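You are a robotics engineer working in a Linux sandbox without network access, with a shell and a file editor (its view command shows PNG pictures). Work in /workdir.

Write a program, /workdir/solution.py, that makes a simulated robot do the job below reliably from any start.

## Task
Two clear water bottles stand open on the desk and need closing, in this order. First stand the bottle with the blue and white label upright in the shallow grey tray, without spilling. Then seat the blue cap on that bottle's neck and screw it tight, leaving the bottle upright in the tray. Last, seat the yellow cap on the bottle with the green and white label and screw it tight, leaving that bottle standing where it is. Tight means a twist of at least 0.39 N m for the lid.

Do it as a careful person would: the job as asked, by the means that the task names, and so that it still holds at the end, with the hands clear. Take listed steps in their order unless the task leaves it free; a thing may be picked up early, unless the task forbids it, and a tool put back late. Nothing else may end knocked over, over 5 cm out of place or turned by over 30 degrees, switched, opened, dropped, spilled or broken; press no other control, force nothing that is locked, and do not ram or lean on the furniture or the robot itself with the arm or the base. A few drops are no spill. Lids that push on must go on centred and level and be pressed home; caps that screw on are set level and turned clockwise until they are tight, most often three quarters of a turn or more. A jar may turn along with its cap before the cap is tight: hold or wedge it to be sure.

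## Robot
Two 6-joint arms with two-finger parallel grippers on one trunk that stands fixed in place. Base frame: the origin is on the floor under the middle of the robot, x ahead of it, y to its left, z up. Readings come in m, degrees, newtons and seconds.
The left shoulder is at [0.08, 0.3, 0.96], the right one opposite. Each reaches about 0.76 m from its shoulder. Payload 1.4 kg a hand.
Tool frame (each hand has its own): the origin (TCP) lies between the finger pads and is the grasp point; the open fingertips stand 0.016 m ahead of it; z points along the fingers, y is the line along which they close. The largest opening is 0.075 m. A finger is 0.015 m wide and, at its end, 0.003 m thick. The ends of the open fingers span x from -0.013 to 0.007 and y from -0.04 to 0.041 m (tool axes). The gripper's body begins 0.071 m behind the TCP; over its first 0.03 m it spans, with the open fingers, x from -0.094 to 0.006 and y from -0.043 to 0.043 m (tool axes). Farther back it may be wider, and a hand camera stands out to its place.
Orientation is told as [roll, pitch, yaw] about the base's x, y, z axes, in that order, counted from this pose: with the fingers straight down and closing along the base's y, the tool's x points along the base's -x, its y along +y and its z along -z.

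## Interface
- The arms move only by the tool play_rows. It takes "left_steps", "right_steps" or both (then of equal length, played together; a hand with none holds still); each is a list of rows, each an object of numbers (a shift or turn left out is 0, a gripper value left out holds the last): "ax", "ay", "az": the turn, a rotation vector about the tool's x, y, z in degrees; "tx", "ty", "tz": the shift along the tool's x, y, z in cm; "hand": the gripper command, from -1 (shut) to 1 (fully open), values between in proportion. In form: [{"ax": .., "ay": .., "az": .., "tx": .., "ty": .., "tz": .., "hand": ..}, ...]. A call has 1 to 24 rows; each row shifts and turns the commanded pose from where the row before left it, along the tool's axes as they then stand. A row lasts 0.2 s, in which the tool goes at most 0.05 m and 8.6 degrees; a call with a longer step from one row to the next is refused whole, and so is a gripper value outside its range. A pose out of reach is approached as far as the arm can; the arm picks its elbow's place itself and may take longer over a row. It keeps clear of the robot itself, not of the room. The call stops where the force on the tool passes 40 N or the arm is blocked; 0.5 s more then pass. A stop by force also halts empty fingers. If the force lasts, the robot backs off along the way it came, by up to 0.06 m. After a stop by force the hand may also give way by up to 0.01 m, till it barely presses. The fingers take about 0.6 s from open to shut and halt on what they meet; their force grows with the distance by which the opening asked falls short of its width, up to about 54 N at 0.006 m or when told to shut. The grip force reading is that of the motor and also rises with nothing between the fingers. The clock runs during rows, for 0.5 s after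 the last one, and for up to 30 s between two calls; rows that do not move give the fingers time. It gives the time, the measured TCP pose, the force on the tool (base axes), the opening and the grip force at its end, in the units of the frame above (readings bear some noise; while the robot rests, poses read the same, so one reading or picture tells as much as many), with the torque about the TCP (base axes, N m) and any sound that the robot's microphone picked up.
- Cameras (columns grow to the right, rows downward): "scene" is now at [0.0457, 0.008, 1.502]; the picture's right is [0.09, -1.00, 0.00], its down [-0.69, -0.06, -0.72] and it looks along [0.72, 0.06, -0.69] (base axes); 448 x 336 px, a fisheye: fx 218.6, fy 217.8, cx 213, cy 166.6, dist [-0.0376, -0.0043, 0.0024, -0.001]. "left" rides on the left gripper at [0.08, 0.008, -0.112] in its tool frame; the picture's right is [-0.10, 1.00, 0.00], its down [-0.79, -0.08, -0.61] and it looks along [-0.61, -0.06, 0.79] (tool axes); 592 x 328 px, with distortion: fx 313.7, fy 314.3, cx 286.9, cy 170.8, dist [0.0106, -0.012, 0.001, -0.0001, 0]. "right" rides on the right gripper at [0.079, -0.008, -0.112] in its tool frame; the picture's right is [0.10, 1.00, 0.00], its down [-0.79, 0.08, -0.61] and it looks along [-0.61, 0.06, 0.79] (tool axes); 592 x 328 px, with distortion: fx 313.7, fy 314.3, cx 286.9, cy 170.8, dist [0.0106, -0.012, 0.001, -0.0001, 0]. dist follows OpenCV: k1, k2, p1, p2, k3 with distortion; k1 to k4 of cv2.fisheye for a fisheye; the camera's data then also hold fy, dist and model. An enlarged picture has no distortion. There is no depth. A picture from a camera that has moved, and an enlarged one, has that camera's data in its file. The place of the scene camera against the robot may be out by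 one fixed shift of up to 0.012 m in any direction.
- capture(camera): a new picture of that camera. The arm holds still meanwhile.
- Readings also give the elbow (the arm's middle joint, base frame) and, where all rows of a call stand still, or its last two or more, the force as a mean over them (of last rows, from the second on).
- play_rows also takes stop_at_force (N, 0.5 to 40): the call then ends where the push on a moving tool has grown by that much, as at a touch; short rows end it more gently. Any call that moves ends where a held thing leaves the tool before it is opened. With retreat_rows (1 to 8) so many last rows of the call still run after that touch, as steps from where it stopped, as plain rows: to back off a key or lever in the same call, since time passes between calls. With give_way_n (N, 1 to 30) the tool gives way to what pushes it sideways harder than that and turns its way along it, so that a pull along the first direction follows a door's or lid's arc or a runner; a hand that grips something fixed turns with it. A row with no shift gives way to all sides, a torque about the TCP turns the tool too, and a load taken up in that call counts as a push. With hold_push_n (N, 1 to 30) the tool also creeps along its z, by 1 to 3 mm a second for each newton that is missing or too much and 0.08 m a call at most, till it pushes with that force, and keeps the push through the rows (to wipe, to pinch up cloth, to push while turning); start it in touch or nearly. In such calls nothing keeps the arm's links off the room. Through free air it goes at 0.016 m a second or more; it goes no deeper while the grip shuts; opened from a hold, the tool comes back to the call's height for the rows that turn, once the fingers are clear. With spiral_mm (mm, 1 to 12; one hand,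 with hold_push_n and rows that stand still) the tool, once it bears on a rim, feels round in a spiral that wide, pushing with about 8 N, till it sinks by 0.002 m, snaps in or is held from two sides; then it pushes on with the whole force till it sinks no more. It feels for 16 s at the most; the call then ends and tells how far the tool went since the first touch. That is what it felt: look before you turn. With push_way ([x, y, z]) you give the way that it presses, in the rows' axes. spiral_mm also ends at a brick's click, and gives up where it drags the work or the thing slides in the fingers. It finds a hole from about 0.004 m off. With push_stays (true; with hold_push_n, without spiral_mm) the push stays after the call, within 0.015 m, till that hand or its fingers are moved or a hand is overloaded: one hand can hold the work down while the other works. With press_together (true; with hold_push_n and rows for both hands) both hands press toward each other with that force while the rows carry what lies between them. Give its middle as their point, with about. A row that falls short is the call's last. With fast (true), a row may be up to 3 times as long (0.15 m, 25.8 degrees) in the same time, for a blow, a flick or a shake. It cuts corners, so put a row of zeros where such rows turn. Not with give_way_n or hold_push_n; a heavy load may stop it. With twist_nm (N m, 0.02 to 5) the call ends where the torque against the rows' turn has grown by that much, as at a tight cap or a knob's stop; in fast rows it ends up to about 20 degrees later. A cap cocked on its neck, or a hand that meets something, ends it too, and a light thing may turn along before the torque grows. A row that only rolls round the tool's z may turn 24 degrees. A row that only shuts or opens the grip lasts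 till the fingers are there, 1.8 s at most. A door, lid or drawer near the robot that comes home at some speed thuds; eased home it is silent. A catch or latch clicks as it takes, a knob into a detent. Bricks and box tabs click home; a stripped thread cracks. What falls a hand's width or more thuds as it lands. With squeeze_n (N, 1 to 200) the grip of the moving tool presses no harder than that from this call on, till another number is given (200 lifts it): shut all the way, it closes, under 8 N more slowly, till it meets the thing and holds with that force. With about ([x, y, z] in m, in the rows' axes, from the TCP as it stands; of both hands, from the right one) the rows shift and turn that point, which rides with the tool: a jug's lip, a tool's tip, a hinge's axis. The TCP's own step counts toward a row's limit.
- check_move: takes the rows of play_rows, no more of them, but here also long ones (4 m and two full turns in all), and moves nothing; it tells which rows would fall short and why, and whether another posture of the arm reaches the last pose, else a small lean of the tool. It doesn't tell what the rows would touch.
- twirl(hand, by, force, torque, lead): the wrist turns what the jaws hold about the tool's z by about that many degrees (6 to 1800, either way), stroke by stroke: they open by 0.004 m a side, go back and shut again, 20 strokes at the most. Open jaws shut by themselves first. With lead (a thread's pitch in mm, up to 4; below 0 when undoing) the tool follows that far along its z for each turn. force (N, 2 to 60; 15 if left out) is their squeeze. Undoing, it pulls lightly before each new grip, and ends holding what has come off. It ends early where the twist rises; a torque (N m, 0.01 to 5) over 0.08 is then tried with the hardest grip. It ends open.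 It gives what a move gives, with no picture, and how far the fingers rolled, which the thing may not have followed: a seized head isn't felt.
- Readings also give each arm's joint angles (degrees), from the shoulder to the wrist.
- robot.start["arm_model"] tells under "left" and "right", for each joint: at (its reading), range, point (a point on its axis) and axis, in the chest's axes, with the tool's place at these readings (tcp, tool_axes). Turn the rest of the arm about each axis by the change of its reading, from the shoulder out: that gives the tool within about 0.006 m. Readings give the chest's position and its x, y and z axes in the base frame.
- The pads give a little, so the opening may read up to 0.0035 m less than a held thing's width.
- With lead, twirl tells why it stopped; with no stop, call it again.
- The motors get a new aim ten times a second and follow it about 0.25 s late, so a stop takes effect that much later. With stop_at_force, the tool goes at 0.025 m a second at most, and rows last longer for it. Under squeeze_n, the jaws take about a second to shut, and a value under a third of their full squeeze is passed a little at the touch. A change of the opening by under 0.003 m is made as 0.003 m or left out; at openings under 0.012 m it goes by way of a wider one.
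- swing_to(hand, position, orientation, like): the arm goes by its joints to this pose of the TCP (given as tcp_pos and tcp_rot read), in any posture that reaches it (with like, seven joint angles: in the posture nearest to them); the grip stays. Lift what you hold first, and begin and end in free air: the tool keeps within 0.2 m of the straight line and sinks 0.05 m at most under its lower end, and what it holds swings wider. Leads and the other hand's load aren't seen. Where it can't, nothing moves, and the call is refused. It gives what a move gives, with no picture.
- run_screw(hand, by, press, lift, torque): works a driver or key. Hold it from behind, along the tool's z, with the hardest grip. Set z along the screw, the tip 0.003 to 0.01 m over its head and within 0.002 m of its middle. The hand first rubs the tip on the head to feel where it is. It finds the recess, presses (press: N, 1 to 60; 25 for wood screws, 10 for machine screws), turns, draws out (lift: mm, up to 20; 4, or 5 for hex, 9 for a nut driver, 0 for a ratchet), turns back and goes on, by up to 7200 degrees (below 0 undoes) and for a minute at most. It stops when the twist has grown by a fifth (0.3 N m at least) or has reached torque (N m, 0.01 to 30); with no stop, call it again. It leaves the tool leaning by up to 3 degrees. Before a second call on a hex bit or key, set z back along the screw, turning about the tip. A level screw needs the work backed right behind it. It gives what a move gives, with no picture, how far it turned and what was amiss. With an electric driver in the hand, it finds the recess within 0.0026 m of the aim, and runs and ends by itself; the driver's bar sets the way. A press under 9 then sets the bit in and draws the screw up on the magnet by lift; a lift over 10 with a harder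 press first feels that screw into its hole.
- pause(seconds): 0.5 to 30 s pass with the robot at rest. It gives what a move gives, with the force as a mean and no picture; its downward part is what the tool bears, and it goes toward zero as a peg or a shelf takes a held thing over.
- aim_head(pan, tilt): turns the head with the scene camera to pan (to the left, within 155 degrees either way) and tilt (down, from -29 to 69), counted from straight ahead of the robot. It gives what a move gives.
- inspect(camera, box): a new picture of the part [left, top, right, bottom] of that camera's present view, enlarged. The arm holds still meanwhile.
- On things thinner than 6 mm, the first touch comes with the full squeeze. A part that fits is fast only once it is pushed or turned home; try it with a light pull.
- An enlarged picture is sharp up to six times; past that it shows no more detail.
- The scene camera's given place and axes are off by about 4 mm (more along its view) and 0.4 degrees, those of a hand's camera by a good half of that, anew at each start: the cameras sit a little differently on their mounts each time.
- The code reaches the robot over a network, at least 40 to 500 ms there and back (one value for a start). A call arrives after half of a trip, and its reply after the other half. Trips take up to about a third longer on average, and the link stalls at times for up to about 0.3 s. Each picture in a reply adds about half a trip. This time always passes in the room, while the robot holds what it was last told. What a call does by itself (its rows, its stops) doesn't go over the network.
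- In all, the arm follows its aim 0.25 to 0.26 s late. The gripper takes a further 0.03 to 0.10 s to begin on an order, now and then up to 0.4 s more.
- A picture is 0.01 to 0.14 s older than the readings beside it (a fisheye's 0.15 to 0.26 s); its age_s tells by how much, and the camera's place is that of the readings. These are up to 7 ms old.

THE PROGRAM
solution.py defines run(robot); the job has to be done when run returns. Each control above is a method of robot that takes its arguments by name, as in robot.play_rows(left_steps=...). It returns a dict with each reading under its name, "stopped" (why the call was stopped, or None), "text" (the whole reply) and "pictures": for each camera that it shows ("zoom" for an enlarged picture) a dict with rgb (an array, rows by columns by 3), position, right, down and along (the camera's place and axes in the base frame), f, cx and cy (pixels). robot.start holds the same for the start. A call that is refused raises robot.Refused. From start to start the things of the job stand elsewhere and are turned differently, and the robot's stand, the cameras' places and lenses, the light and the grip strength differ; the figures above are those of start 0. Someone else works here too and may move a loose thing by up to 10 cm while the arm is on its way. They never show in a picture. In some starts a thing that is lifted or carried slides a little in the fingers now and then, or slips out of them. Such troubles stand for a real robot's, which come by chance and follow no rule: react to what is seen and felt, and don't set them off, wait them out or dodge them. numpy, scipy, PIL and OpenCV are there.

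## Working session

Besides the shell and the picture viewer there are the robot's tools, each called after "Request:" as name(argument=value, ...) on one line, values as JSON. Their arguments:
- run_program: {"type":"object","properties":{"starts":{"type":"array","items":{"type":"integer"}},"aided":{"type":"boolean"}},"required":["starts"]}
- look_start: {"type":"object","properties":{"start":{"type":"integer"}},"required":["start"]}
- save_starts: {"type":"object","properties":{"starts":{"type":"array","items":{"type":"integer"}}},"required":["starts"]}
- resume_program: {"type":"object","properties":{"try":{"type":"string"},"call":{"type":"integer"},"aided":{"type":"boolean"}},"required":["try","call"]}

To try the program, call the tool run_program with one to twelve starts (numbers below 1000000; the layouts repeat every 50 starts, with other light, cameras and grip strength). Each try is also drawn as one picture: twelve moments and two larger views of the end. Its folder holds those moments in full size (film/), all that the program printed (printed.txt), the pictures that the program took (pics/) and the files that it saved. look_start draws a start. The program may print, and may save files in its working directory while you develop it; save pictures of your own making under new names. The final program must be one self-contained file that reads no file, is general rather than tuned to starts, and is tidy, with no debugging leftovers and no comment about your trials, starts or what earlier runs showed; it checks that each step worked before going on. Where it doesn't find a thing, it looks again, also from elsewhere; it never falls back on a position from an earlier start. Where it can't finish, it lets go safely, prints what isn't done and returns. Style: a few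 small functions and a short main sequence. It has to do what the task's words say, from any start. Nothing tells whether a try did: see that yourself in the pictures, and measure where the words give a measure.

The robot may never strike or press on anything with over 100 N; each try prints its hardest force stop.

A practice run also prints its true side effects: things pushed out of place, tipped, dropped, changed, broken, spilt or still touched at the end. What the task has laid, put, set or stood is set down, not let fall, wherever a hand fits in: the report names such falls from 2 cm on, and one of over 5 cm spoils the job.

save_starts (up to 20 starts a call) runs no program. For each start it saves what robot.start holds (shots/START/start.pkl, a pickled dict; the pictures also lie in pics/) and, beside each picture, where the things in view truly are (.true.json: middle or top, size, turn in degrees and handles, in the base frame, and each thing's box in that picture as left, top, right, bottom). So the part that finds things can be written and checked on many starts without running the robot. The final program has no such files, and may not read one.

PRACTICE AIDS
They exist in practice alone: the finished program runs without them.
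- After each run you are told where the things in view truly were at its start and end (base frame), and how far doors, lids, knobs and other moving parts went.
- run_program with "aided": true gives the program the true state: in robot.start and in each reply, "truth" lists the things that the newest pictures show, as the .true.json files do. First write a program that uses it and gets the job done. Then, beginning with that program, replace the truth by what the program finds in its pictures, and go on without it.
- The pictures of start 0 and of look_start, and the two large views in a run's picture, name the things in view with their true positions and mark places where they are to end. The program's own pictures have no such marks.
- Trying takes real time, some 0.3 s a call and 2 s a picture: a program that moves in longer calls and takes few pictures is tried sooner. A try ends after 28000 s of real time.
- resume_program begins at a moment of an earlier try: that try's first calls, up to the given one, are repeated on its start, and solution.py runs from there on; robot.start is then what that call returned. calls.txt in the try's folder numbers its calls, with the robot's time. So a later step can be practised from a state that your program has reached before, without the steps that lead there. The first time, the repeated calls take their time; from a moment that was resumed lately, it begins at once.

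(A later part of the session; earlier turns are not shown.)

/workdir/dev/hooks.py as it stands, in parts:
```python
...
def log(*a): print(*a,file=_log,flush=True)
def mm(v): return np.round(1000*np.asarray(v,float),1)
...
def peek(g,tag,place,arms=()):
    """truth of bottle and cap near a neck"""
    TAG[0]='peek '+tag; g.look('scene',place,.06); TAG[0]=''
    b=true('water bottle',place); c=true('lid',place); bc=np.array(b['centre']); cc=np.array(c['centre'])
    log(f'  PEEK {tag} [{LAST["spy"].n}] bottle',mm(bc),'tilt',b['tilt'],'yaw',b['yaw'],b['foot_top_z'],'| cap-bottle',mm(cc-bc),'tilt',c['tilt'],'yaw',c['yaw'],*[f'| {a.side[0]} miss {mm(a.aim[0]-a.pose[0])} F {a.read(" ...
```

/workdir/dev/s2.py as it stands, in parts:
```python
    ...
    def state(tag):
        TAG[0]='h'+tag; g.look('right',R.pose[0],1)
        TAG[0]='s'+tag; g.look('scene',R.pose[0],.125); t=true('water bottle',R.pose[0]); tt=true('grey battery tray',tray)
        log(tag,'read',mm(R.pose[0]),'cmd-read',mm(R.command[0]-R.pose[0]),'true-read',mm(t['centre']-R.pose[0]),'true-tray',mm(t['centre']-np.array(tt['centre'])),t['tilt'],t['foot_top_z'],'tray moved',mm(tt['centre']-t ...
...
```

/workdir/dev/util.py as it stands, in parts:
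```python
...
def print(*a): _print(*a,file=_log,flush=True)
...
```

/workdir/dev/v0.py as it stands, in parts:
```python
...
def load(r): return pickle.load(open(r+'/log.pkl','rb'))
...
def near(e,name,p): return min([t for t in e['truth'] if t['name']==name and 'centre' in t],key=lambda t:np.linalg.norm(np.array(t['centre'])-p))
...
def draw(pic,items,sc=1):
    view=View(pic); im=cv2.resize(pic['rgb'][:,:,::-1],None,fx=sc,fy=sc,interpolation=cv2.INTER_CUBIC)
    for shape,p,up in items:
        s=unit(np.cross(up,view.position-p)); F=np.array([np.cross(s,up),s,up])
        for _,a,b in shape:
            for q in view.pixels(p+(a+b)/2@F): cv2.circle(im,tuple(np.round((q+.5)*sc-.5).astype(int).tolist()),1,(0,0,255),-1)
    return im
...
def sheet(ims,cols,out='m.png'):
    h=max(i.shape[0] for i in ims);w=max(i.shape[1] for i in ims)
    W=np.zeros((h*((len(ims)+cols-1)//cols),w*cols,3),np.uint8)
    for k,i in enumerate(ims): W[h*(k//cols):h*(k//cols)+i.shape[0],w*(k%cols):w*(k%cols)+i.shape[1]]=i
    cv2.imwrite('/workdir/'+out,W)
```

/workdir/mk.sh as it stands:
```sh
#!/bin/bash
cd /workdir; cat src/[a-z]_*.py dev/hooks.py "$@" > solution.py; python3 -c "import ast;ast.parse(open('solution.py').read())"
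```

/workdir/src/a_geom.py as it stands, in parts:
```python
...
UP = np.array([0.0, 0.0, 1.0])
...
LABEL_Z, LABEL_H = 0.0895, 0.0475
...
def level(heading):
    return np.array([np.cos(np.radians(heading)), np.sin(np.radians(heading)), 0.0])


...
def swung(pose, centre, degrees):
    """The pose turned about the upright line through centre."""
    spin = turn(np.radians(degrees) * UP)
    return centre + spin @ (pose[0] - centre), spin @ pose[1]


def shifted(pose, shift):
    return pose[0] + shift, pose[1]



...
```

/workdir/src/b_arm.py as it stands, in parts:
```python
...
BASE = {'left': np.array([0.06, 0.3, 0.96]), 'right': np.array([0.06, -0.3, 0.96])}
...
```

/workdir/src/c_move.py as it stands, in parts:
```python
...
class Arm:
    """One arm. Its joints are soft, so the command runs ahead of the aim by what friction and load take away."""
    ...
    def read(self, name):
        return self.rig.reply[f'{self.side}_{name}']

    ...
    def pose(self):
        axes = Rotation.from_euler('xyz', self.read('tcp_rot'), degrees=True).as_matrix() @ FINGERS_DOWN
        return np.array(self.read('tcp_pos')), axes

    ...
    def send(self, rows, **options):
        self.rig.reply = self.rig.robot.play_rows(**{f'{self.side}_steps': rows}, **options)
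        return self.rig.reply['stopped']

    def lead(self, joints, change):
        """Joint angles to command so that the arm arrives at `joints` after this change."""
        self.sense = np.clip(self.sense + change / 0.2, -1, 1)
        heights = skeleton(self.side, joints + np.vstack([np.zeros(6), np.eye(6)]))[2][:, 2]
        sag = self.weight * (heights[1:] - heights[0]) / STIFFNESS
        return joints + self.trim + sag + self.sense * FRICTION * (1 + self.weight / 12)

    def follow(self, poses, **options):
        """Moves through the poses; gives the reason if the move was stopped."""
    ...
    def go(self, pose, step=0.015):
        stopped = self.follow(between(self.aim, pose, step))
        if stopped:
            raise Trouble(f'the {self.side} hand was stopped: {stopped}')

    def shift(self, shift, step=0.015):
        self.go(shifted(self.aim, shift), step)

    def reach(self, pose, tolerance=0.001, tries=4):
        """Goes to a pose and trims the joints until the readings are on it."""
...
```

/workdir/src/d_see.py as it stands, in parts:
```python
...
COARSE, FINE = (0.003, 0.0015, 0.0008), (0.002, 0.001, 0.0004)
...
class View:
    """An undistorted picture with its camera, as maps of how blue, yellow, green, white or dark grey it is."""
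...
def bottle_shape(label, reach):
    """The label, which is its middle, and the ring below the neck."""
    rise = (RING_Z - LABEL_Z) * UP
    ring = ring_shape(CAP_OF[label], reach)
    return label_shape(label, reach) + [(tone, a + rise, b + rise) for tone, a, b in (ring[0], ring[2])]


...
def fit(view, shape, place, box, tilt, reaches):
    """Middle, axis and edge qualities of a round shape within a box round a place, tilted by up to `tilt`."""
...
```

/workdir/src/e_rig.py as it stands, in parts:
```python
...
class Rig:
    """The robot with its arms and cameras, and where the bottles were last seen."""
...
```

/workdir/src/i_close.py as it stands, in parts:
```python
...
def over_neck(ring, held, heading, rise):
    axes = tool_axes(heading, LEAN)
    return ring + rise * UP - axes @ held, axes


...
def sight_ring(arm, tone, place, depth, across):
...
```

View /workdir/m.png

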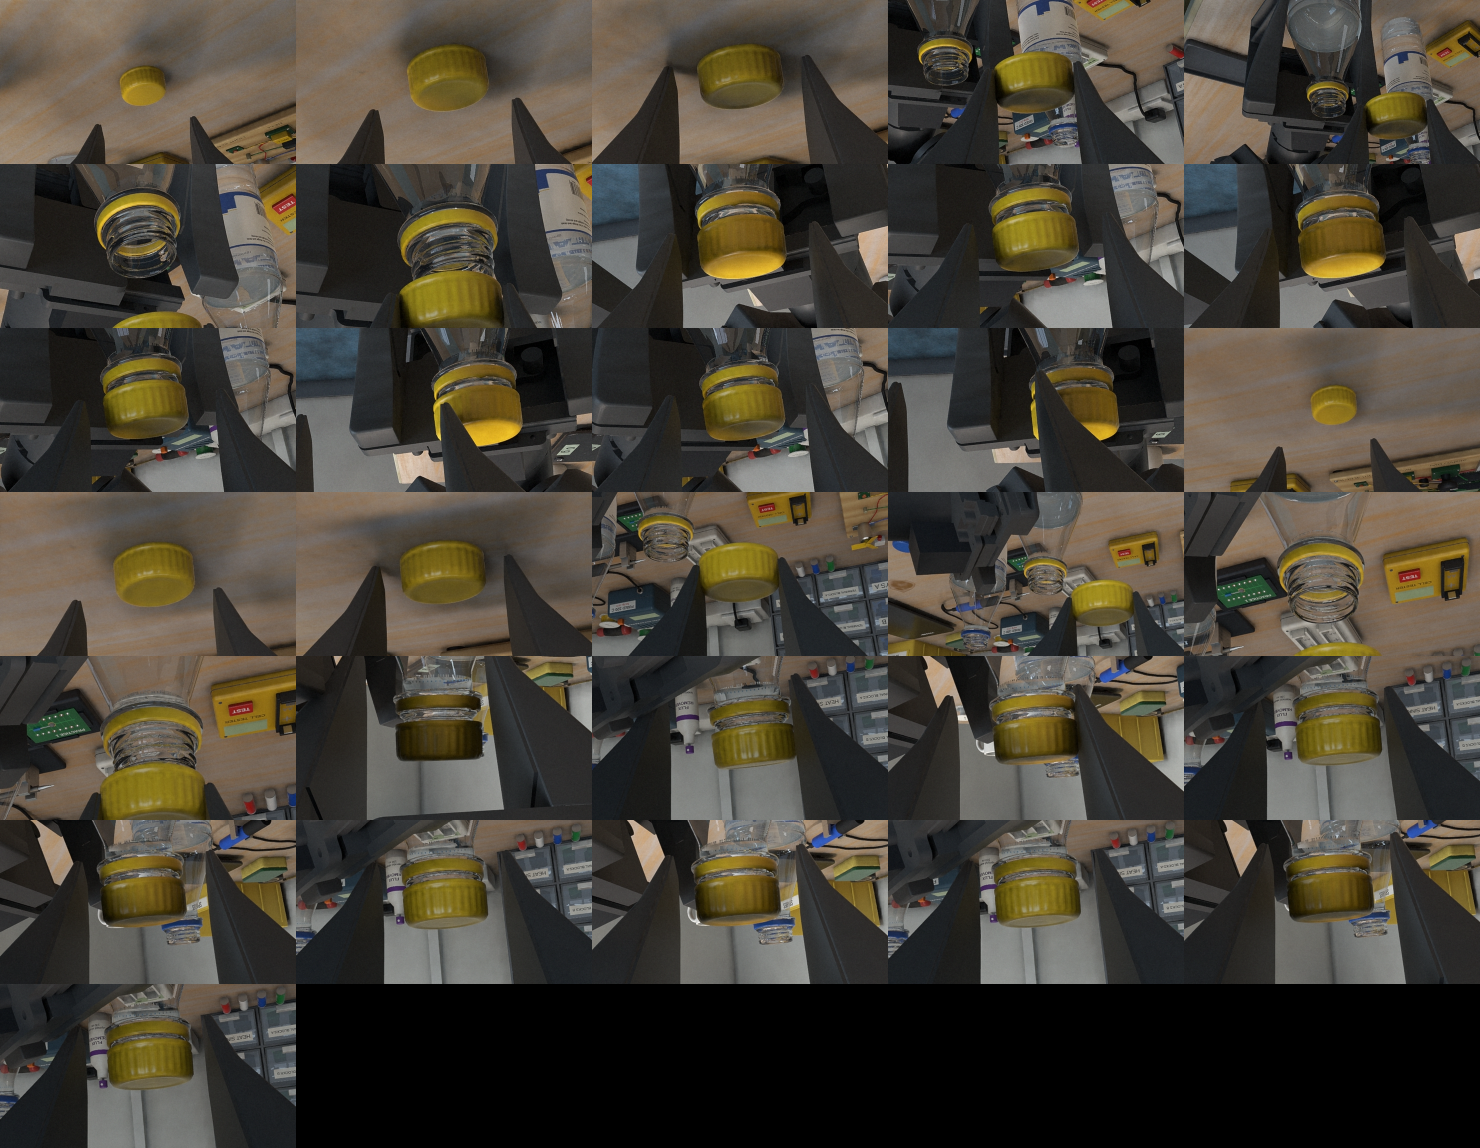

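```bash
cd /workdir; ls runs/017_start1; sed -n 60,68p runs/017_start1/calls.txt | cut -c1-200; cat > dev/embed.py <<'EOF'
import pickle,base64,sys,zlib,numpy as np
st=pickle.load(open(sys.argv[1],'rb'))
for l in st['rig']['lenses'].values(): l['rgb']=np.zeros_like(l['rgb'])
open('/workdir/dev/state.py','w').write('import base64,zlib\nST=pickle.loads(zlib.decompress(base64.b64decode(%r)))\n'%base64.b64encode(zlib.compress(pickle.dumps(st)))+'''def restore(robot):
    g=Rig.__new__(Rig); g.robot=robot; g.reply=robot.pause(seconds=.5); vars(g).update(ST['rig']); g.arms={s:Arm(g,s) for s in BASE}
    for s,a in g.arms.items(): vars(a).update(ST['arms'][s])
    return g
''')
print(st['n'])
EOF
python3 dev/embed.py runs/017_start1/state.pkl
cat > dev/s7.py <<'EOF'
def resync(arm):
    r=arm.rig.robot.swing_to(hand=arm.side,position=arm.read('tcp_pos'),orientation=arm.read('tcp_rot'),like=arm.read('joint angles'))
    arm.aim=arm.command=arm.pose; arm.rig.reply=r
@wrap
def run(robot):
    g=restore(robot); D,H=g.arms['left'],g.arms['right']; ring,held,start,top=[ST[k] for k in('ring','held','start','top')]
    def rise(): return mm((D.pose[0]+D.pose[1]@held-ring))
    for off in ((0,0),(2,0),(-3,0),(0,4),(5,0),(-6,0),(0,-7),(9,0)):
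        r=ring+(off[0]*level(start)+off[1]*level(start+90))/1000
        D.reach(over_neck(r,held,start,.024)); log('OFF',off); peek(g,'lined',top)
        D.go(over_neck(r,held,start,.002),.004); log('rise',rise()); peek(g,'down',top,[D,H])
        if rise()[2]>14.5:
            t=g.reply['clock']; D.send([{'tx':0}]*10,hold_push_n=6,spiral_mm=6,push_way=(-UP@D.command[1]).tolist()); log('rise',rise(),g.reply['clock']-t)
            resync(D); log('rise',rise(),g.reply['clock']-t); peek(g,'spiral',top,[D,H])
        D.shift(.02*UP)
EOF
./mk.sh dev/state.py dev/s7.py
```

```text
calls.txt
film
film.png
log.pkl
log.txt
pics
printed.txt
solution.py
state.pkl
60 89.2 s play_rows
61 90.2 s play_rows
62 91.3 s play_rows
63 92.2 s play_rows
64 92.5 s inspect
65 111.0 s play_rows
66 111.4 s inspect
67 115.1 s play_rows
68 115.3 s inspect
64
```

Request:
resume_program(try="017_start1", call=64, aided=true)

```text
start 1: the program ran to its end; ended at 190 s after 50 calls; force stops 0; side effects: water bottle is still touched; water bottle/cap is still touched; picture: runs/018_start1/film.png
truly, at the start (base frame, m): water bottle middle [0.494, -0.066, 0.866], turned 19.0 degrees; grey battery tray top [0.43, -0.16, 0.763], turned 0.0 degrees; water bottle middle [0.398, 0.071, 0.866], turned 153.0 degrees; lid middle [0.53, -0.24, 0.766], turned -90.0 degrees; grey battery tray middle [0.43, -0.16, 0.766], turned 0.0 degrees; lid middle [0.53, 0.23, 0.766], turned -90.0 degrees; soldering iron middle [0.711, -0.205, 0.799], turned -90.0 degrees; green practice board middle [0.645, -0.085, 0.774], turned -90.0 degrees; steel board holder middle [0.645, -0.085, 0.767], turned -90.0 degrees; soldering iron rest middle [0.71, -0.19, 0.783], turned -90.0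 degrees; transistor bag middle [0.657, 0.5, 0.765]; test button middle [0.676, 0.088, 0.78], slid to -0.0 (shut 0.0, open 0.002); yellow battery tester middle [0.695, 0.105, 0.774], turned -94.0 degrees; experiment board middle [0.75, 0.31, 0.78], turned -87.0 degrees; top desk drawer middle [0.535, -0.569, 0.618], slid to 0.0 (shut 0.0, open 0.36); kitchen scale tare button middle [0.674, -0.575, 0.779], slid to -0.0 (shut 0.0, open 0.002)
truly, at the end (base frame, m): water bottle middle [0.494, -0.066, 0.866], turned 19.0 degrees; grey battery tray top [0.43, -0.16, 0.763], turned 0.0 degrees; water bottle middle [0.397, 0.075, 0.866], turned 152.0 degrees; lid middle [0.399, 0.067, 0.982], turned -92.0 degrees; grey battery tray middle [0.43, -0.16, 0.766], turned 0.0 degrees; test button middle [0.676, 0.088, 0.78], slid to -0.0 (shut 0.0, open 0.002); green practice board middle [0.645, -0.085, 0.774], turned -90.0 degrees; steel board holder middle [0.645, -0.085, 0.767], turned -90.0 degrees; yellow battery tester middle [0.695, 0.105, 0.774], turned -94.0 degrees; white battery charger middle [0.77, -0.035, 0.777], turned -88.0 degrees; soldering iron rest middle [0.71, -0.19, 0.783], turned -90.0 degrees; yellow propeller middle [0.8, 0.22, 0.806], turned to -0.0 degrees (shut 0.0, open 360.0); experiment board middle [0.75, 0.31, 0.78], turned -87.0 degrees; soldering iron middle [0.711, -0.205, 0.799], turned -90.0 degrees
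truly, parts that move: test button slides from 0 (shut) to 2 (open) mm: -0 at the start, -0 to -0 on the way, -0 at the end; top desk drawer slides from 0 (shut) to 360 (open) mm: 0 at the start, 0 to 0 on the way, 0 at the end; kitchen scale tare button slides from 0 (shut) to 2 (open) mm: -0 at the start, -0 to -0 on the way, -0 at the end; enter key slides from 0 (shut) to 2 (open) mm: -0 at the start, -0 to -0 on the way, -0 at the end; yellow propeller turns from 0 (shut) to 360 (open) degrees: -0 at the start, -0 to -0 on the way, -0 at the end
CRASH n _answer
Refused: it found no way there; nothing moved
```

```bash
cd /workdir; grep -v '^    reach' runs/018_start1/log.txt | cut -c1-290 | head -50
```

```text
OFF (0, 0)
  PEEK lined [3] bottle [399.  71. 867.] tilt 0 yaw 153.0 [0.76, 0.973] | cap-bottle [ -2.   0. 117.] tilt 1 yaw -91.0
rise [ 1.2  0.7 11.7]
  PEEK down [5] bottle [398.  71. 867.] tilt 0 yaw 153.0 [0.76, 0.973] | cap-bottle [  0.   0. 106.] tilt 0 yaw -91.0 | l miss [-1.  -0.8 -9.6] F [-0.6, -1.5, 6.9] M [0.23, 0.4, 0.08] | r miss [-0.1 -0.8  1.2] F [-2.7, -1.2, 1.3] M [-0.16, -0.04, -0.17]
OFF (2, 0)
  PEEK lined [9] bottle [396.  74. 867.] tilt 0 yaw 154.0 [0.76, 0.973] | cap-bottle [  3.  -4. 118.] tilt 1 yaw -92.0
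rise [ 7.9 -5.5 18.8]
  PEEK down [11] bottle [398.  73. 867.] tilt 1 yaw 153.0 [0.76, 0.974] | cap-bottle [  7.  -7. 113.] tilt 2 yaw -91.0 | l miss [ -5.4   4.7 -16.4] F [-2.1, 0.7, 6.0] M [0.0, 0.18, -0.02] | r miss [ 0.7 -2.3  1. ] F [-1.4, -1.8, 1.3] M [0.03, 0.1, 0.04]
  [12] play_rows the left tool went since the first touch: [0.0058, -0.002, 0.0005]
rise [13.9 -9.6 18.9] 17.39999999999999
rise [16.1 -8.9 21. ] 18.39999999999999
  PEEK spiral [14] bottle [400.  72. 867.] tilt 2 yaw 153.0 [0.76, 0.975] | cap-bottle [ 13.  -9. 115.] tilt 9 yaw -91.0 | l miss [-2.1 -0.7 -2.1] F [-0.8, 2.8, -1.6] M [-0.01, -0.05, -0.01] | r miss [-0.7 -2.5  0.4] F [-1.0, -1.2, 1.2] M [0.1, 0.13, -0.07]
OFF (-3, 0)
  PEEK lined [18] bottle [400.  73. 867.] tilt 2 yaw 153.0 [0.76, 0.974] | cap-bottle [ -5.   0. 118.] tilt 1 yaw -91.0
rise [ 2.  -0.6 11.9]
  PEEK down [20] bottle [399.  73. 867.] tilt 1 yaw 153.0 [0.76, 0.974] | cap-bottle [  1.  -1. 106.] tilt 1 yaw -91.0 | l miss [-4.6  1.  -9.7] F [-0.6, 2.0, 4.6] M [0.11, 0.12, 0.04] | r miss [-0.6 -2.4  0.8] F [-1.1, -0.2, 1.0] M [0.05, -0.1, -0.06]
OFF (0, 4)
  PEEK lined [27] bottle [397.  81. 875.] tilt 2 yaw 154.0 [0.767, 0.982] | cap-bottle [  1.  -3. 106.] tilt 2 yaw -91.0
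rise [-1.5  4.1 12.8]
  PEEK down [29] bottle [395.  77. 867.] tilt 1 yaw 153.0 [0.76, 0.974] | cap-bottle [  2.  -1. 106.] tilt 1 yaw -91.0 | l miss [  2.1  -0.3 -10.8] F [2.5, -1.6, 2.9] M [0.25, 0.3, 0.07] | r miss [ 2.5 -5.4  0.9] F [-2.0, -0.9, 0.6] M [0.06, -0.13, -0.06]
OFF (5, 0)
  PEEK lined [36] bottle [398.  75. 867.] tilt 2 yaw 152.0 [0.759, 0.975] | cap-bottle [  4.  -6. 121.] tilt 0 yaw -91.0
rise [10.4 -5.7 19.7]
  PEEK down [38] bottle [398.  74. 867.] tilt 2 yaw 152.0 [0.759, 0.976] | cap-bottle [ 10.  -9. 114.] tilt 2 yaw -91.0 | l miss [ -5.    4.5 -17.4] F [1.9, -1.5, 6.1] M [0.02, 0.18, -0.05] | r miss [-0.  -3.6  0.5] F [-1.4, -0.2, 1.3] M [0.1, 0.23, 0.03]
  [39] play_rows the left tool went since the first touch: [-0.0029, 0.0014, -0.0008]
rise [ 9.8 -3.9 18.7] 17.400000000000006
rise [11.  -5.6 21. ] 18.400000000000006
  PEEK spiral [41] bottle [396.  75. 867.] tilt 0 yaw 152.0 [0.76, 0.973] | cap-bottle [ 11. -10. 115.] tilt 11 yaw -92.0 | l miss [-1.1  1.6 -2.3] F [1.2, -1.7, 1.1] M [-0.04, -0.08, 0.03] | r miss [ 1.6 -3.9  1.3] F [-2.1, -0.6, -0.1] M [-0.08, 0.06, 0.01]
OFF (-6, 0)
  PEEK lined [46] bottle [396.  75. 867.] tilt 0 yaw 152.0 [0.76, 0.973] | cap-bottle [ -5.  -3. 117.] tilt 1 yaw -91.0
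rise [ 1.7 -3.7 18.8]
  PEEK down [48] bottle [398.  74. 867.] tilt 1 yaw 152.0 [0.76, 0.974] | cap-bottle [  1.  -7. 113.] tilt 2 yaw -91.0 | l miss [ -7.1   4.4 -16.5] F [0.0, 0.0, 10.4] M [0.09, 0.2, 0.05] | r miss [ 0.1 -3.2  1. ] F [-0.5, -0.2, 0.6] M [0.14, 0.19, 0.06]
  [49] play_rows the left tool went since the first touch: [-0.0009, 0.0012, 0.0]
rise [ 2.7 -2.2 19. ] 17.399999999999977
Traceback (most recent call last):
  File "solution.py", line 721, in g
    try: f(Spy(robot))
         ~^^^^^^^^^^^^
  File "solution.py", line 750, in run
    resync(D); log('rise',rise(),g.reply['clock']-t); peek(g,'spiral',top,[D,H])
    ~~~~~~^^^
  File "solution.py", line 738, in resync
    r=arm.rig.robot.swing_to(hand=arm.side,position=arm.read('tcp_pos'),orientation=arm.read('tcp_rot'),like=arm.read('joint angles'))
  File "solution.py", line 703, in call
    r=f(**k); s.n+=1; LAST['clock']=r.get('clock',LAST.get('clock'))
```

```bash
cd /workdir; python3 - <<'EOF'
s=open('src/c_move.py').read()
s=s.replace("(1 + self.weight / 12)","(1 + abs(self.weight) / 12)")
open('src/c_move.py','w').write(s)
EOF
cat > dev/s7.py <<'EOF'
def feel(arm,pose,heading,height,press=2.5):
    arm.weight=-press
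    for half in range(1,11):
        angles=np.pi*np.linspace(half-1,half,7)[1:]
        arm.follow([shifted(pose,0.00024*a*(np.cos(a)*level(heading)+.7*np.sin(a)*level(heading+90))) for a in angles])
        d=arm.pose[0]-pose[0]; log('   half',half,mm([d@level(heading),d@level(heading+90),arm.pose[0][2]-height]))
        if arm.pose[0][2]<height-.003: return True
@wrap
def run(robot):
    g=restore(robot); D,H=g.arms['left'],g.arms['right']; ring,held,start,top=[ST[k] for k in('ring','held','start','top')]
    def rise(): return mm((D.pose[0]+D.pose[1]@held-ring))
    for off in ((3,0),(-4,0),(0,3),(5,-2),(-6,2),(0,0)):
        D.reach(over_neck(ring,held,start,.026)); ring=sight_ring(D,'yellow',ring,.01,.01)
        r=ring+(off[0]*level(start)+off[1]*level(start+90))/1000
        D.reach(over_neck(r,held,start,.022)); log('OFF',off); peek(g,'lined',top)
        D.go(over_neck(r,held,start,.012),.002); log('rise',rise()); peek(g,'down',top,[D,H])
        if rise()[2]>15.5:
            feel(D,over_neck(r,held,start,.017),start,D.pose[0][2]); peek(g,'spiral',top,[D,H])
        D.weight=0; D.aim=D.pose; D.shift(-.006*UP,.002); log('rise',rise()); peek(g,'sunk',top,[D,H])
        P=D.pose; c=P[0]+P[1]@held; D.follow([shifted(swung(P,c,20*t),.016*t*UP) for t in np.linspace(0,1,9)[1:]])
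EOF
./mk.sh dev/state.py dev/s7.py
```

```text
(no output)
```

Request:
resume_program(try="017_start1", call=64, aided=true)

```text
start 1: the program ran to its end; ended at 271 s after 132 calls; force stops 0; side effects: water bottle is still touched; water bottle/cap is still touched; picture: runs/019_start1/film.png
truly, at the start (base frame, m): water bottle middle [0.494, -0.066, 0.866], turned 19.0 degrees; grey battery tray top [0.43, -0.16, 0.763], turned 0.0 degrees; water bottle middle [0.398, 0.071, 0.866], turned 153.0 degrees; lid middle [0.53, -0.24, 0.766], turned -90.0 degrees; grey battery tray middle [0.43, -0.16, 0.766], turned 0.0 degrees; lid middle [0.53, 0.23, 0.766], turned -90.0 degrees; soldering iron middle [0.711, -0.205, 0.799], turned -90.0 degrees; green practice board middle [0.645, -0.085, 0.774], turned -90.0 degrees; steel board holder middle [0.645, -0.085, 0.767], turned -90.0 degrees; soldering iron rest middle [0.71, -0.19, 0.783], turned -90.0 degrees; transistor bag middle [0.657, 0.5, 0.765]; test button middle [0.676, 0.088, 0.78], slid to -0.0 (shut 0.0, open 0.002); yellow battery tester middle [0.695, 0.105, 0.774], turned -94.0 degrees; experiment board middle [0.75, 0.31, 0.78], turned -87.0 degrees; top desk drawer middle [0.535, -0.569, 0.618], slid to 0.0 (shut 0.0, open 0.36); kitchen scale tare button middle [0.674, -0.575, 0.779], slid to -0.0 (shut 0.0, open 0.002)
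truly, at the end (base frame, m): water bottle middle [0.494, -0.066, 0.866], turned 19.0 degrees; grey battery tray top [0.43, -0.16, 0.763], turned 0.0 degrees; water bottle middle [0.394, 0.074, 0.867], turned 159.0 degrees; lid middle [0.392, 0.069, 0.993], turned -74.0 degrees; grey battery tray middle [0.43, -0.16, 0.766], turned 0.0 degrees; test button middle [0.676, 0.088, 0.78], slid to -0.0 (shut 0.0, open 0.002); green practice board middle [0.645, -0.085, 0.774], turned -90.0 degrees; steel board holder middle [0.645, -0.085, 0.767], turned -90.0 degrees; yellow battery tester middle [0.695, 0.105, 0.774], turned -94.0 degrees; lid middle [0.53, -0.24, 0.766], turned -90.0 degrees; yellow bell button middle [0.702, 0.273, 0.779], slid to -0.0 (shut 0.0, open 0.002); white battery charger middle [0.77, -0.035, 0.777], turned -88.0 degrees; servo dial middle [0.702, 0.32, 0.79], turned to 0.0 degrees (shut 0.0, open 180.0); soldering iron rest middle [0.71, -0.19, 0.783], turned -90.0 degrees; motor switch middle [0.693, 0.369, 0.782], slid to 0.0 (shut 0.0, open 0.012); yellow propeller middle [0.8, 0.22, 0.806], turned to -0.0 degrees (shut 0.0, open 360.0)
truly, parts that move: test button slides from 0 (shut) to 2 (open) mm: -0 at the start, -0 to -0 on the way, -0 at the end; top desk drawer slides from 0 (shut) to 360 (open) mm: 0 at the start, 0 to 0 on the way, 0 at the end; kitchen scale tare button slides from 0 (shut) to 2 (open) mm: -0 at the start, -0 to -0 on the way, -0 at the end; first bay contact spring slides from 0 (shut) to 2 (open) mm: -0 at the start, -0 to -0 on the way, -0 at the end; yellow bell button slides from 0 (shut) to 2 (open) mm: -0 at the start, -0 to -0 on the way, -0 at the end; servo dial turns from 0 (shut) to 180 (open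) degrees: 0 at the start, 0 to 0 on the way, 0 at the end; motor switch slides from 0 (shut) to 12 (open) mm: 0 at the start, 0 to 0 on the way, 0 at the end; tester contact spring slides from 0 (shut) to 2 (open) mm: -0 at the start, -0 to -0 on the way, -0 at the end
```

```bash
cd /workdir; grep -v '^    reach' runs/019_start1/log.txt | cut -c1-200 | head -90
```

```text
  ring [ 1.1  0.1 -1.1] [ 4.1 -0.6] [0.74 0.73 0.76] tool [16.7 -0.1 37.8]
OFF (3, 0)
  PEEK lined [8] bottle [399.  71. 867.] tilt 0 yaw 153.0 [0.76, 0.973] | cap-bottle [  2.  -1. 114.] tilt 1 yaw -91.0
rise [ 5.1 -1.7 19.8]
  PEEK down [10] bottle [399.  71. 867.] tilt 0 yaw 153.0 [0.76, 0.973] | cap-bottle [  4.  -3. 113.] tilt 0 yaw -91.0 | l miss [-2.   1.1 -7.7] F [1.2, -3.1, 6.2] M [0.06, 0.13, 0.04] | r miss [-0.3 
   half 1 [ 1.  -0.6 -0.3]
   half 2 [ 1.4 -0.7 -0.6]
   half 3 [-1.6 -0.9  0. ]
   half 4 [ 0.1  0.5 -0.5]
   half 5 [-1.7 -0.6 -0.2]
   half 6 [ 0.5  0.2 -0.7]
   half 7 [-4.9  1.  -5.3]
  PEEK spiral [18] bottle [398.  72. 867.] tilt 0 yaw 153.0 [0.76, 0.973] | cap-bottle [  0.   1. 107.] tilt 1 yaw -91.0 | l miss [-0.6 -0.9  2.6] F [1.2, -0.2, -0.5] M [-0.06, -0.04, -0.03] | r miss 
rise [-0.9  0.4 13.5]
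  PEEK sunk [20] bottle [398.  72. 867.] tilt 0 yaw 153.0 [0.76, 0.973] | cap-bottle [  0.   1. 106.] tilt 0 yaw -91.0 | l miss [-0.7  0.8 -5. ] F [4.0, -3.0, 4.1] M [0.15, 0.2, -0.03] | r miss [-0.  
  ring [-7.9  1.6  2.9] [ 1.3 -1.7] [0.73 0.73 0.78] tool [23.1  0.3 29.3]
OFF (-4, 0)
  PEEK lined [31] bottle [394.  76. 867.] tilt 3 yaw 156.0 [0.759, 0.975] | cap-bottle [ -7.  -2. 118.] tilt 4 yaw -93.0
rise [-2.2 -0.1 16.8]
  PEEK down [33] bottle [395.  75. 867.] tilt 2 yaw 155.0 [0.759, 0.975] | cap-bottle [ -6.  -2. 113.] tilt 5 yaw -93.0 | l miss [-1.6  0.8 -4.7] F [-1.6, 1.5, 2.7] M [0.11, 0.02, 0.07] | r miss [ 2.4
   half 1 [ 0.4 -0.9  0.5]
   half 2 [1.4 0.5 0.2]
   half 3 [-0.7 -0.3  0.5]
   half 4 [0.8 0.7 0.1]
   half 5 [-3.4  0.3  0.1]
   half 6 [ 0.2  0.2 -0.1]
   half 7 [-3.2  0.1  0.1]
   half 8 [0.6 0.3 0.1]
   half 9 [-3.9  0.3  0.3]
   half 10 [0.7 0.6 0.2]
  PEEK spiral [44] bottle [397.  74. 867.] tilt 2 yaw 155.0 [0.759, 0.975] | cap-bottle [-10.  -1. 113.] tilt 3 yaw -94.0 | l miss [ 6.7 -1.7  0.1] F [-3.8, 1.2, 3.2] M [0.11, 0.01, 0.08] | r miss [ 0
rise [-3.   0.9 16.6]
  PEEK sunk [46] bottle [397.  74. 867.] tilt 2 yaw 155.0 [0.759, 0.975] | cap-bottle [ -9.  -1. 113.] tilt 3 yaw -94.0 | l miss [-0.4  0.4 -5.9] F [0.9, -1.8, 7.2] M [0.04, 0.09, 0.06] | r miss [ 0.7
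  ring [ 7.1 -0.5 -2.2] [ 4.5 -2.5] [0.76 0.72 0.72] tool [12.  -0.1 42.5]
OFF (0, 3)
  PEEK lined [53] bottle [397.  74. 867.] tilt 2 yaw 155.0 [0.759, 0.975] | cap-bottle [  2.   1. 115.] tilt 4 yaw -93.0
rise [ 2.1  1.7 20.4]
  PEEK down [55] bottle [397.  74. 867.] tilt 2 yaw 155.0 [0.759, 0.975] | cap-bottle [  3.   0. 114.] tilt 5 yaw -93.0 | l miss [-1.5  1.1 -8.3] F [0.5, -1.0, 7.8] M [0.06, 0.16, -0.01] | r miss [ 0.
   half 1 [ 1.3 -0.9  0. ]
   half 2 [ 1.8 -0.5 -0.2]
   half 3 [-0.5 -1.  -0.1]
   half 4 [ 0.9 -0.3 -0.3]
   half 5 [-0.9 -1.5 -0.2]
   half 6 [ 1.7 -0.5 -0.4]
   half 7 [-1.4 -1.3 -0.2]
   half 8 [ 1.4 -1.2 -0.8]
   half 9 [-4.  -1.3 -1.2]
   half 10 [ 1.5 -1.4 -1.1]
  PEEK spiral [66] bottle [398.  73. 867.] tilt 2 yaw 154.0 [0.759, 0.975] | cap-bottle [  1.   0. 113.] tilt 3 yaw -93.0 | l miss [ 6.2  0.4 -2.2] F [-4.2, 0.9, 2.4] M [0.02, 0.09, 0.0] | r miss [-0.
rise [ 1.8  0.9 13.2]
  PEEK sunk [68] bottle [398.  73. 867.] tilt 1 yaw 154.0 [0.76, 0.974] | cap-bottle [  1.  -1. 106.] tilt 0 yaw -94.0 | l miss [-0.5  0.5 -0.2] F [3.8, -2.7, 4.8] M [0.18, 0.18, 0.04] | r miss [-0.4 
  ring [-6.5 -2.   2.3] [ 2.  -3.4] [0.76 0.73 0.79] tool [20.1 -3.4 31. ]
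OFF (5, -2)
  PEEK lined [79] bottle [394.  75. 868.] tilt 3 yaw 161.0 [0.759, 0.976] | cap-bottle [  1.  -8. 117.] tilt 7 yaw -95.0
rise [ 5.5 -4.5 19.9]
  PEEK down [81] bottle [394.  75. 868.] tilt 4 yaw 160.0 [0.759, 0.976] | cap-bottle [  3.  -9. 115.] tilt 8 yaw -95.0 | l miss [-0.8  1.5 -7.8] F [3.0, -3.1, 5.2] M [0.14, 0.11, 0.01] | r miss [ 1.7
   half 1 [-1.8  0.3  0.4]
   half 2 [-1.7 -0.5 -0.1]
   half 3 [-5.5  1.9 -2.4]
   half 4 [-3.8  2.4 -7. ]
  PEEK spiral [86] bottle [394.  75. 868.] tilt 3 yaw 160.0 [0.759, 0.976] | cap-bottle [ -2.  -5. 107.] tilt 6 yaw -95.0 | l miss [ 6.3 -3.5  4.2] F [-3.2, 1.1, -1.0] M [0.0, -0.06, 0.03] | r miss [ 
rise [ 1.3 -0.1 12.5]
  PEEK sunk [88] bottle [394.  74. 868.] tilt 3 yaw 160.0 [0.759, 0.976] | cap-bottle [ -2.  -5. 107.] tilt 6 yaw -95.0 | l miss [-0.4  0.5 -6. ] F [2.4, -2.2, 5.6] M [0.08, 0.2, 0.04] | r miss [ 1.6 
  ring [-0.   0.7 -0.3] [ 2.1 -2.8] [0.74 0.72 0.75] tool [16.8 -0.5 34.7]
OFF (-6, 2)
  PEEK lined [101] bottle [394.  74. 867.] tilt 3 yaw 160.0 [0.76, 0.975] | cap-bottle [ -9.   0. 115.] tilt 7 yaw -95.0
rise [-4.4  0.9 16.7]
  PEEK down [103] bottle [395.  74. 867.] tilt 3 yaw 159.0 [0.759, 0.976] | cap-bottle [ -7.  -2. 112.] tilt 8 yaw -95.0 | l miss [-1.   1.9 -4.6] F [-0.3, 0.7, 4.6] M [0.04, 0.07, -0.07] | r miss [ 1
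   half 1 [ 1.  -1.9  0.3]
   half 2 [ 2.1 -0.7  0. ]
   half 3 [ 0.2 -1.3  0.3]
   half 4 [ 1.9 -0.3  0.1]
   half 5 [-1.1 -1.   0.3]
   half 6 [ 2.2 -0.7  0.1]
   half 7 [-1.6 -0.5  0.2]
   half 8 [ 3.7 -0.9  0.2]
   half 9 [-0.9 -0.5  0.3]
   half 10 [ 3.8 -0.5  0.2]
  PEEK spiral [114] bottle [396.  73. 867.] tilt 3 yaw 159.0 [0.759, 0.976] | cap-bottle [ -7.  -1. 112.] tilt 7 yaw -95.0 | l miss [ 3.8 -0.1  0.2] F [-2.5, 1.0, 1.8] M [0.04, 0.07, 0.04] | r miss [ 
rise [-0.8  0.9 16.6]
  PEEK sunk [116] bottle [396.  73. 867.] tilt 3 yaw 159.0 [0.759, 0.976] | cap-bottle [ -6.  -2. 112.] tilt 7 yaw -96.0 | l miss [-1.2  0.9 -5.9] F [0.1, -0.3, 4.8] M [0.06, 0.08, 0.01] | r miss [ 0.
  ring [ 2.1 -2.2 -0.9] [ 3.4 -3.2] [0.75 0.73 0.75] tool [15.1 -2.6 38.4]
OFF (0, 0)
  PEEK lined [127] bottle [395.  73. 867.] tilt 2 yaw 159.0 [0.759, 0.975] | cap-bottle [ -1.  -3. 116.] tilt 7 yaw -95.0
rise [-1.   0.2 14.4]
  PEEK down [129] bottle [395.  73. 867.] tilt 2 yaw 159.0 [0.76, 0.975] | cap-bottle [ -2.  -3. 108.] tilt 8 yaw -95.0 | l miss [ 1.  -0.3 -2.3] F [-2.0, 2.3, -1.5] M [-0.06, 0.04, -0.02] | r miss [ 
rise [-1.1  0.1 14.2]
  PEEK sunk [131] bottle [395.  73. 867.] tilt 2 yaw 159.0 [0.76, 0.975] | cap-bottle [ -2.  -3. 108.] tilt 8 yaw -95.0 | l miss [ 0.2  0.1 -5.8] F [3.4, -1.7, 3.0] M [0.08, 0.16, -0.04] | r miss [ 0.
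end clock 270.4 calls 132
```

```bash
cd /workdir; cat > dev/v16.py <<'EOF'
exec(open('/workdir/dev/v0.py').read())
ims=[]
for r in ('runs/013_start1','runs/013_start12'):
    L=load(r)
    for e in L:
        if e['cam']=='scene' and (e['tag'][0]=='s' or e['tag']=='end'):
            v=View(e['pic']); p=np.array(e['read']['right_tcp_pos']) if e['tag']!='end' else np.array([.43,-.16,.86]); t=near(e,'water bottle',p); c=np.array(t['centre'])
            m,u,q=fit(v,partial(bottle_shape,'blue'),p-.01*UP,.02*np.eye(3),8,COARSE)
            print(r,e['tag'],np.round(1000*(m+(.1065-LABEL_Z)*u-c),1),np.degrees(u[:2]).round(1),t['tilt'],q.round(2))
            ims.append(draw(e['pic'],[(bottle_shape('blue',.001),m,u)]))
sheet(ims,4)
EOF
python3 dev/v16.py
```

```text
runs/013_start1 sgrip [-21.   -1.1  14. ] [ 4.6 -0.4] 0 [-0.    0.02  0.28  0.79  0.59]
runs/013_start1 slift [-19.9  -1.1  25.4] [-3.  -0.6] 1 [0.17 0.07 0.13 0.81 0.68]
runs/013_start1 sover [-12.    1.8  17.8] [-1.8 -2.3] 3 [0.25 0.18 0.09 0.82 0.7 ]
runs/013_start1 sdown [-10.6   1.   16.5] [-2.4 -2. ] 3 [0.24 0.22 0.2  0.79 0.68]
runs/013_start1 sopen [-8.4  0.5 11.7] [-0.7  0.2] 0 [0.14 0.29 0.35 0.79 0.65]
runs/013_start1 end [-8.4  0.9 12.6] [-0.8  0.2] 0 [0.27 0.48 0.39 0.76 0.65]
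runs/013_start12 sgrip [-21.2  -3.7  22.3] [3.9 1.8] 0 [-0.    0.04  0.28  0.79  0.73]
```

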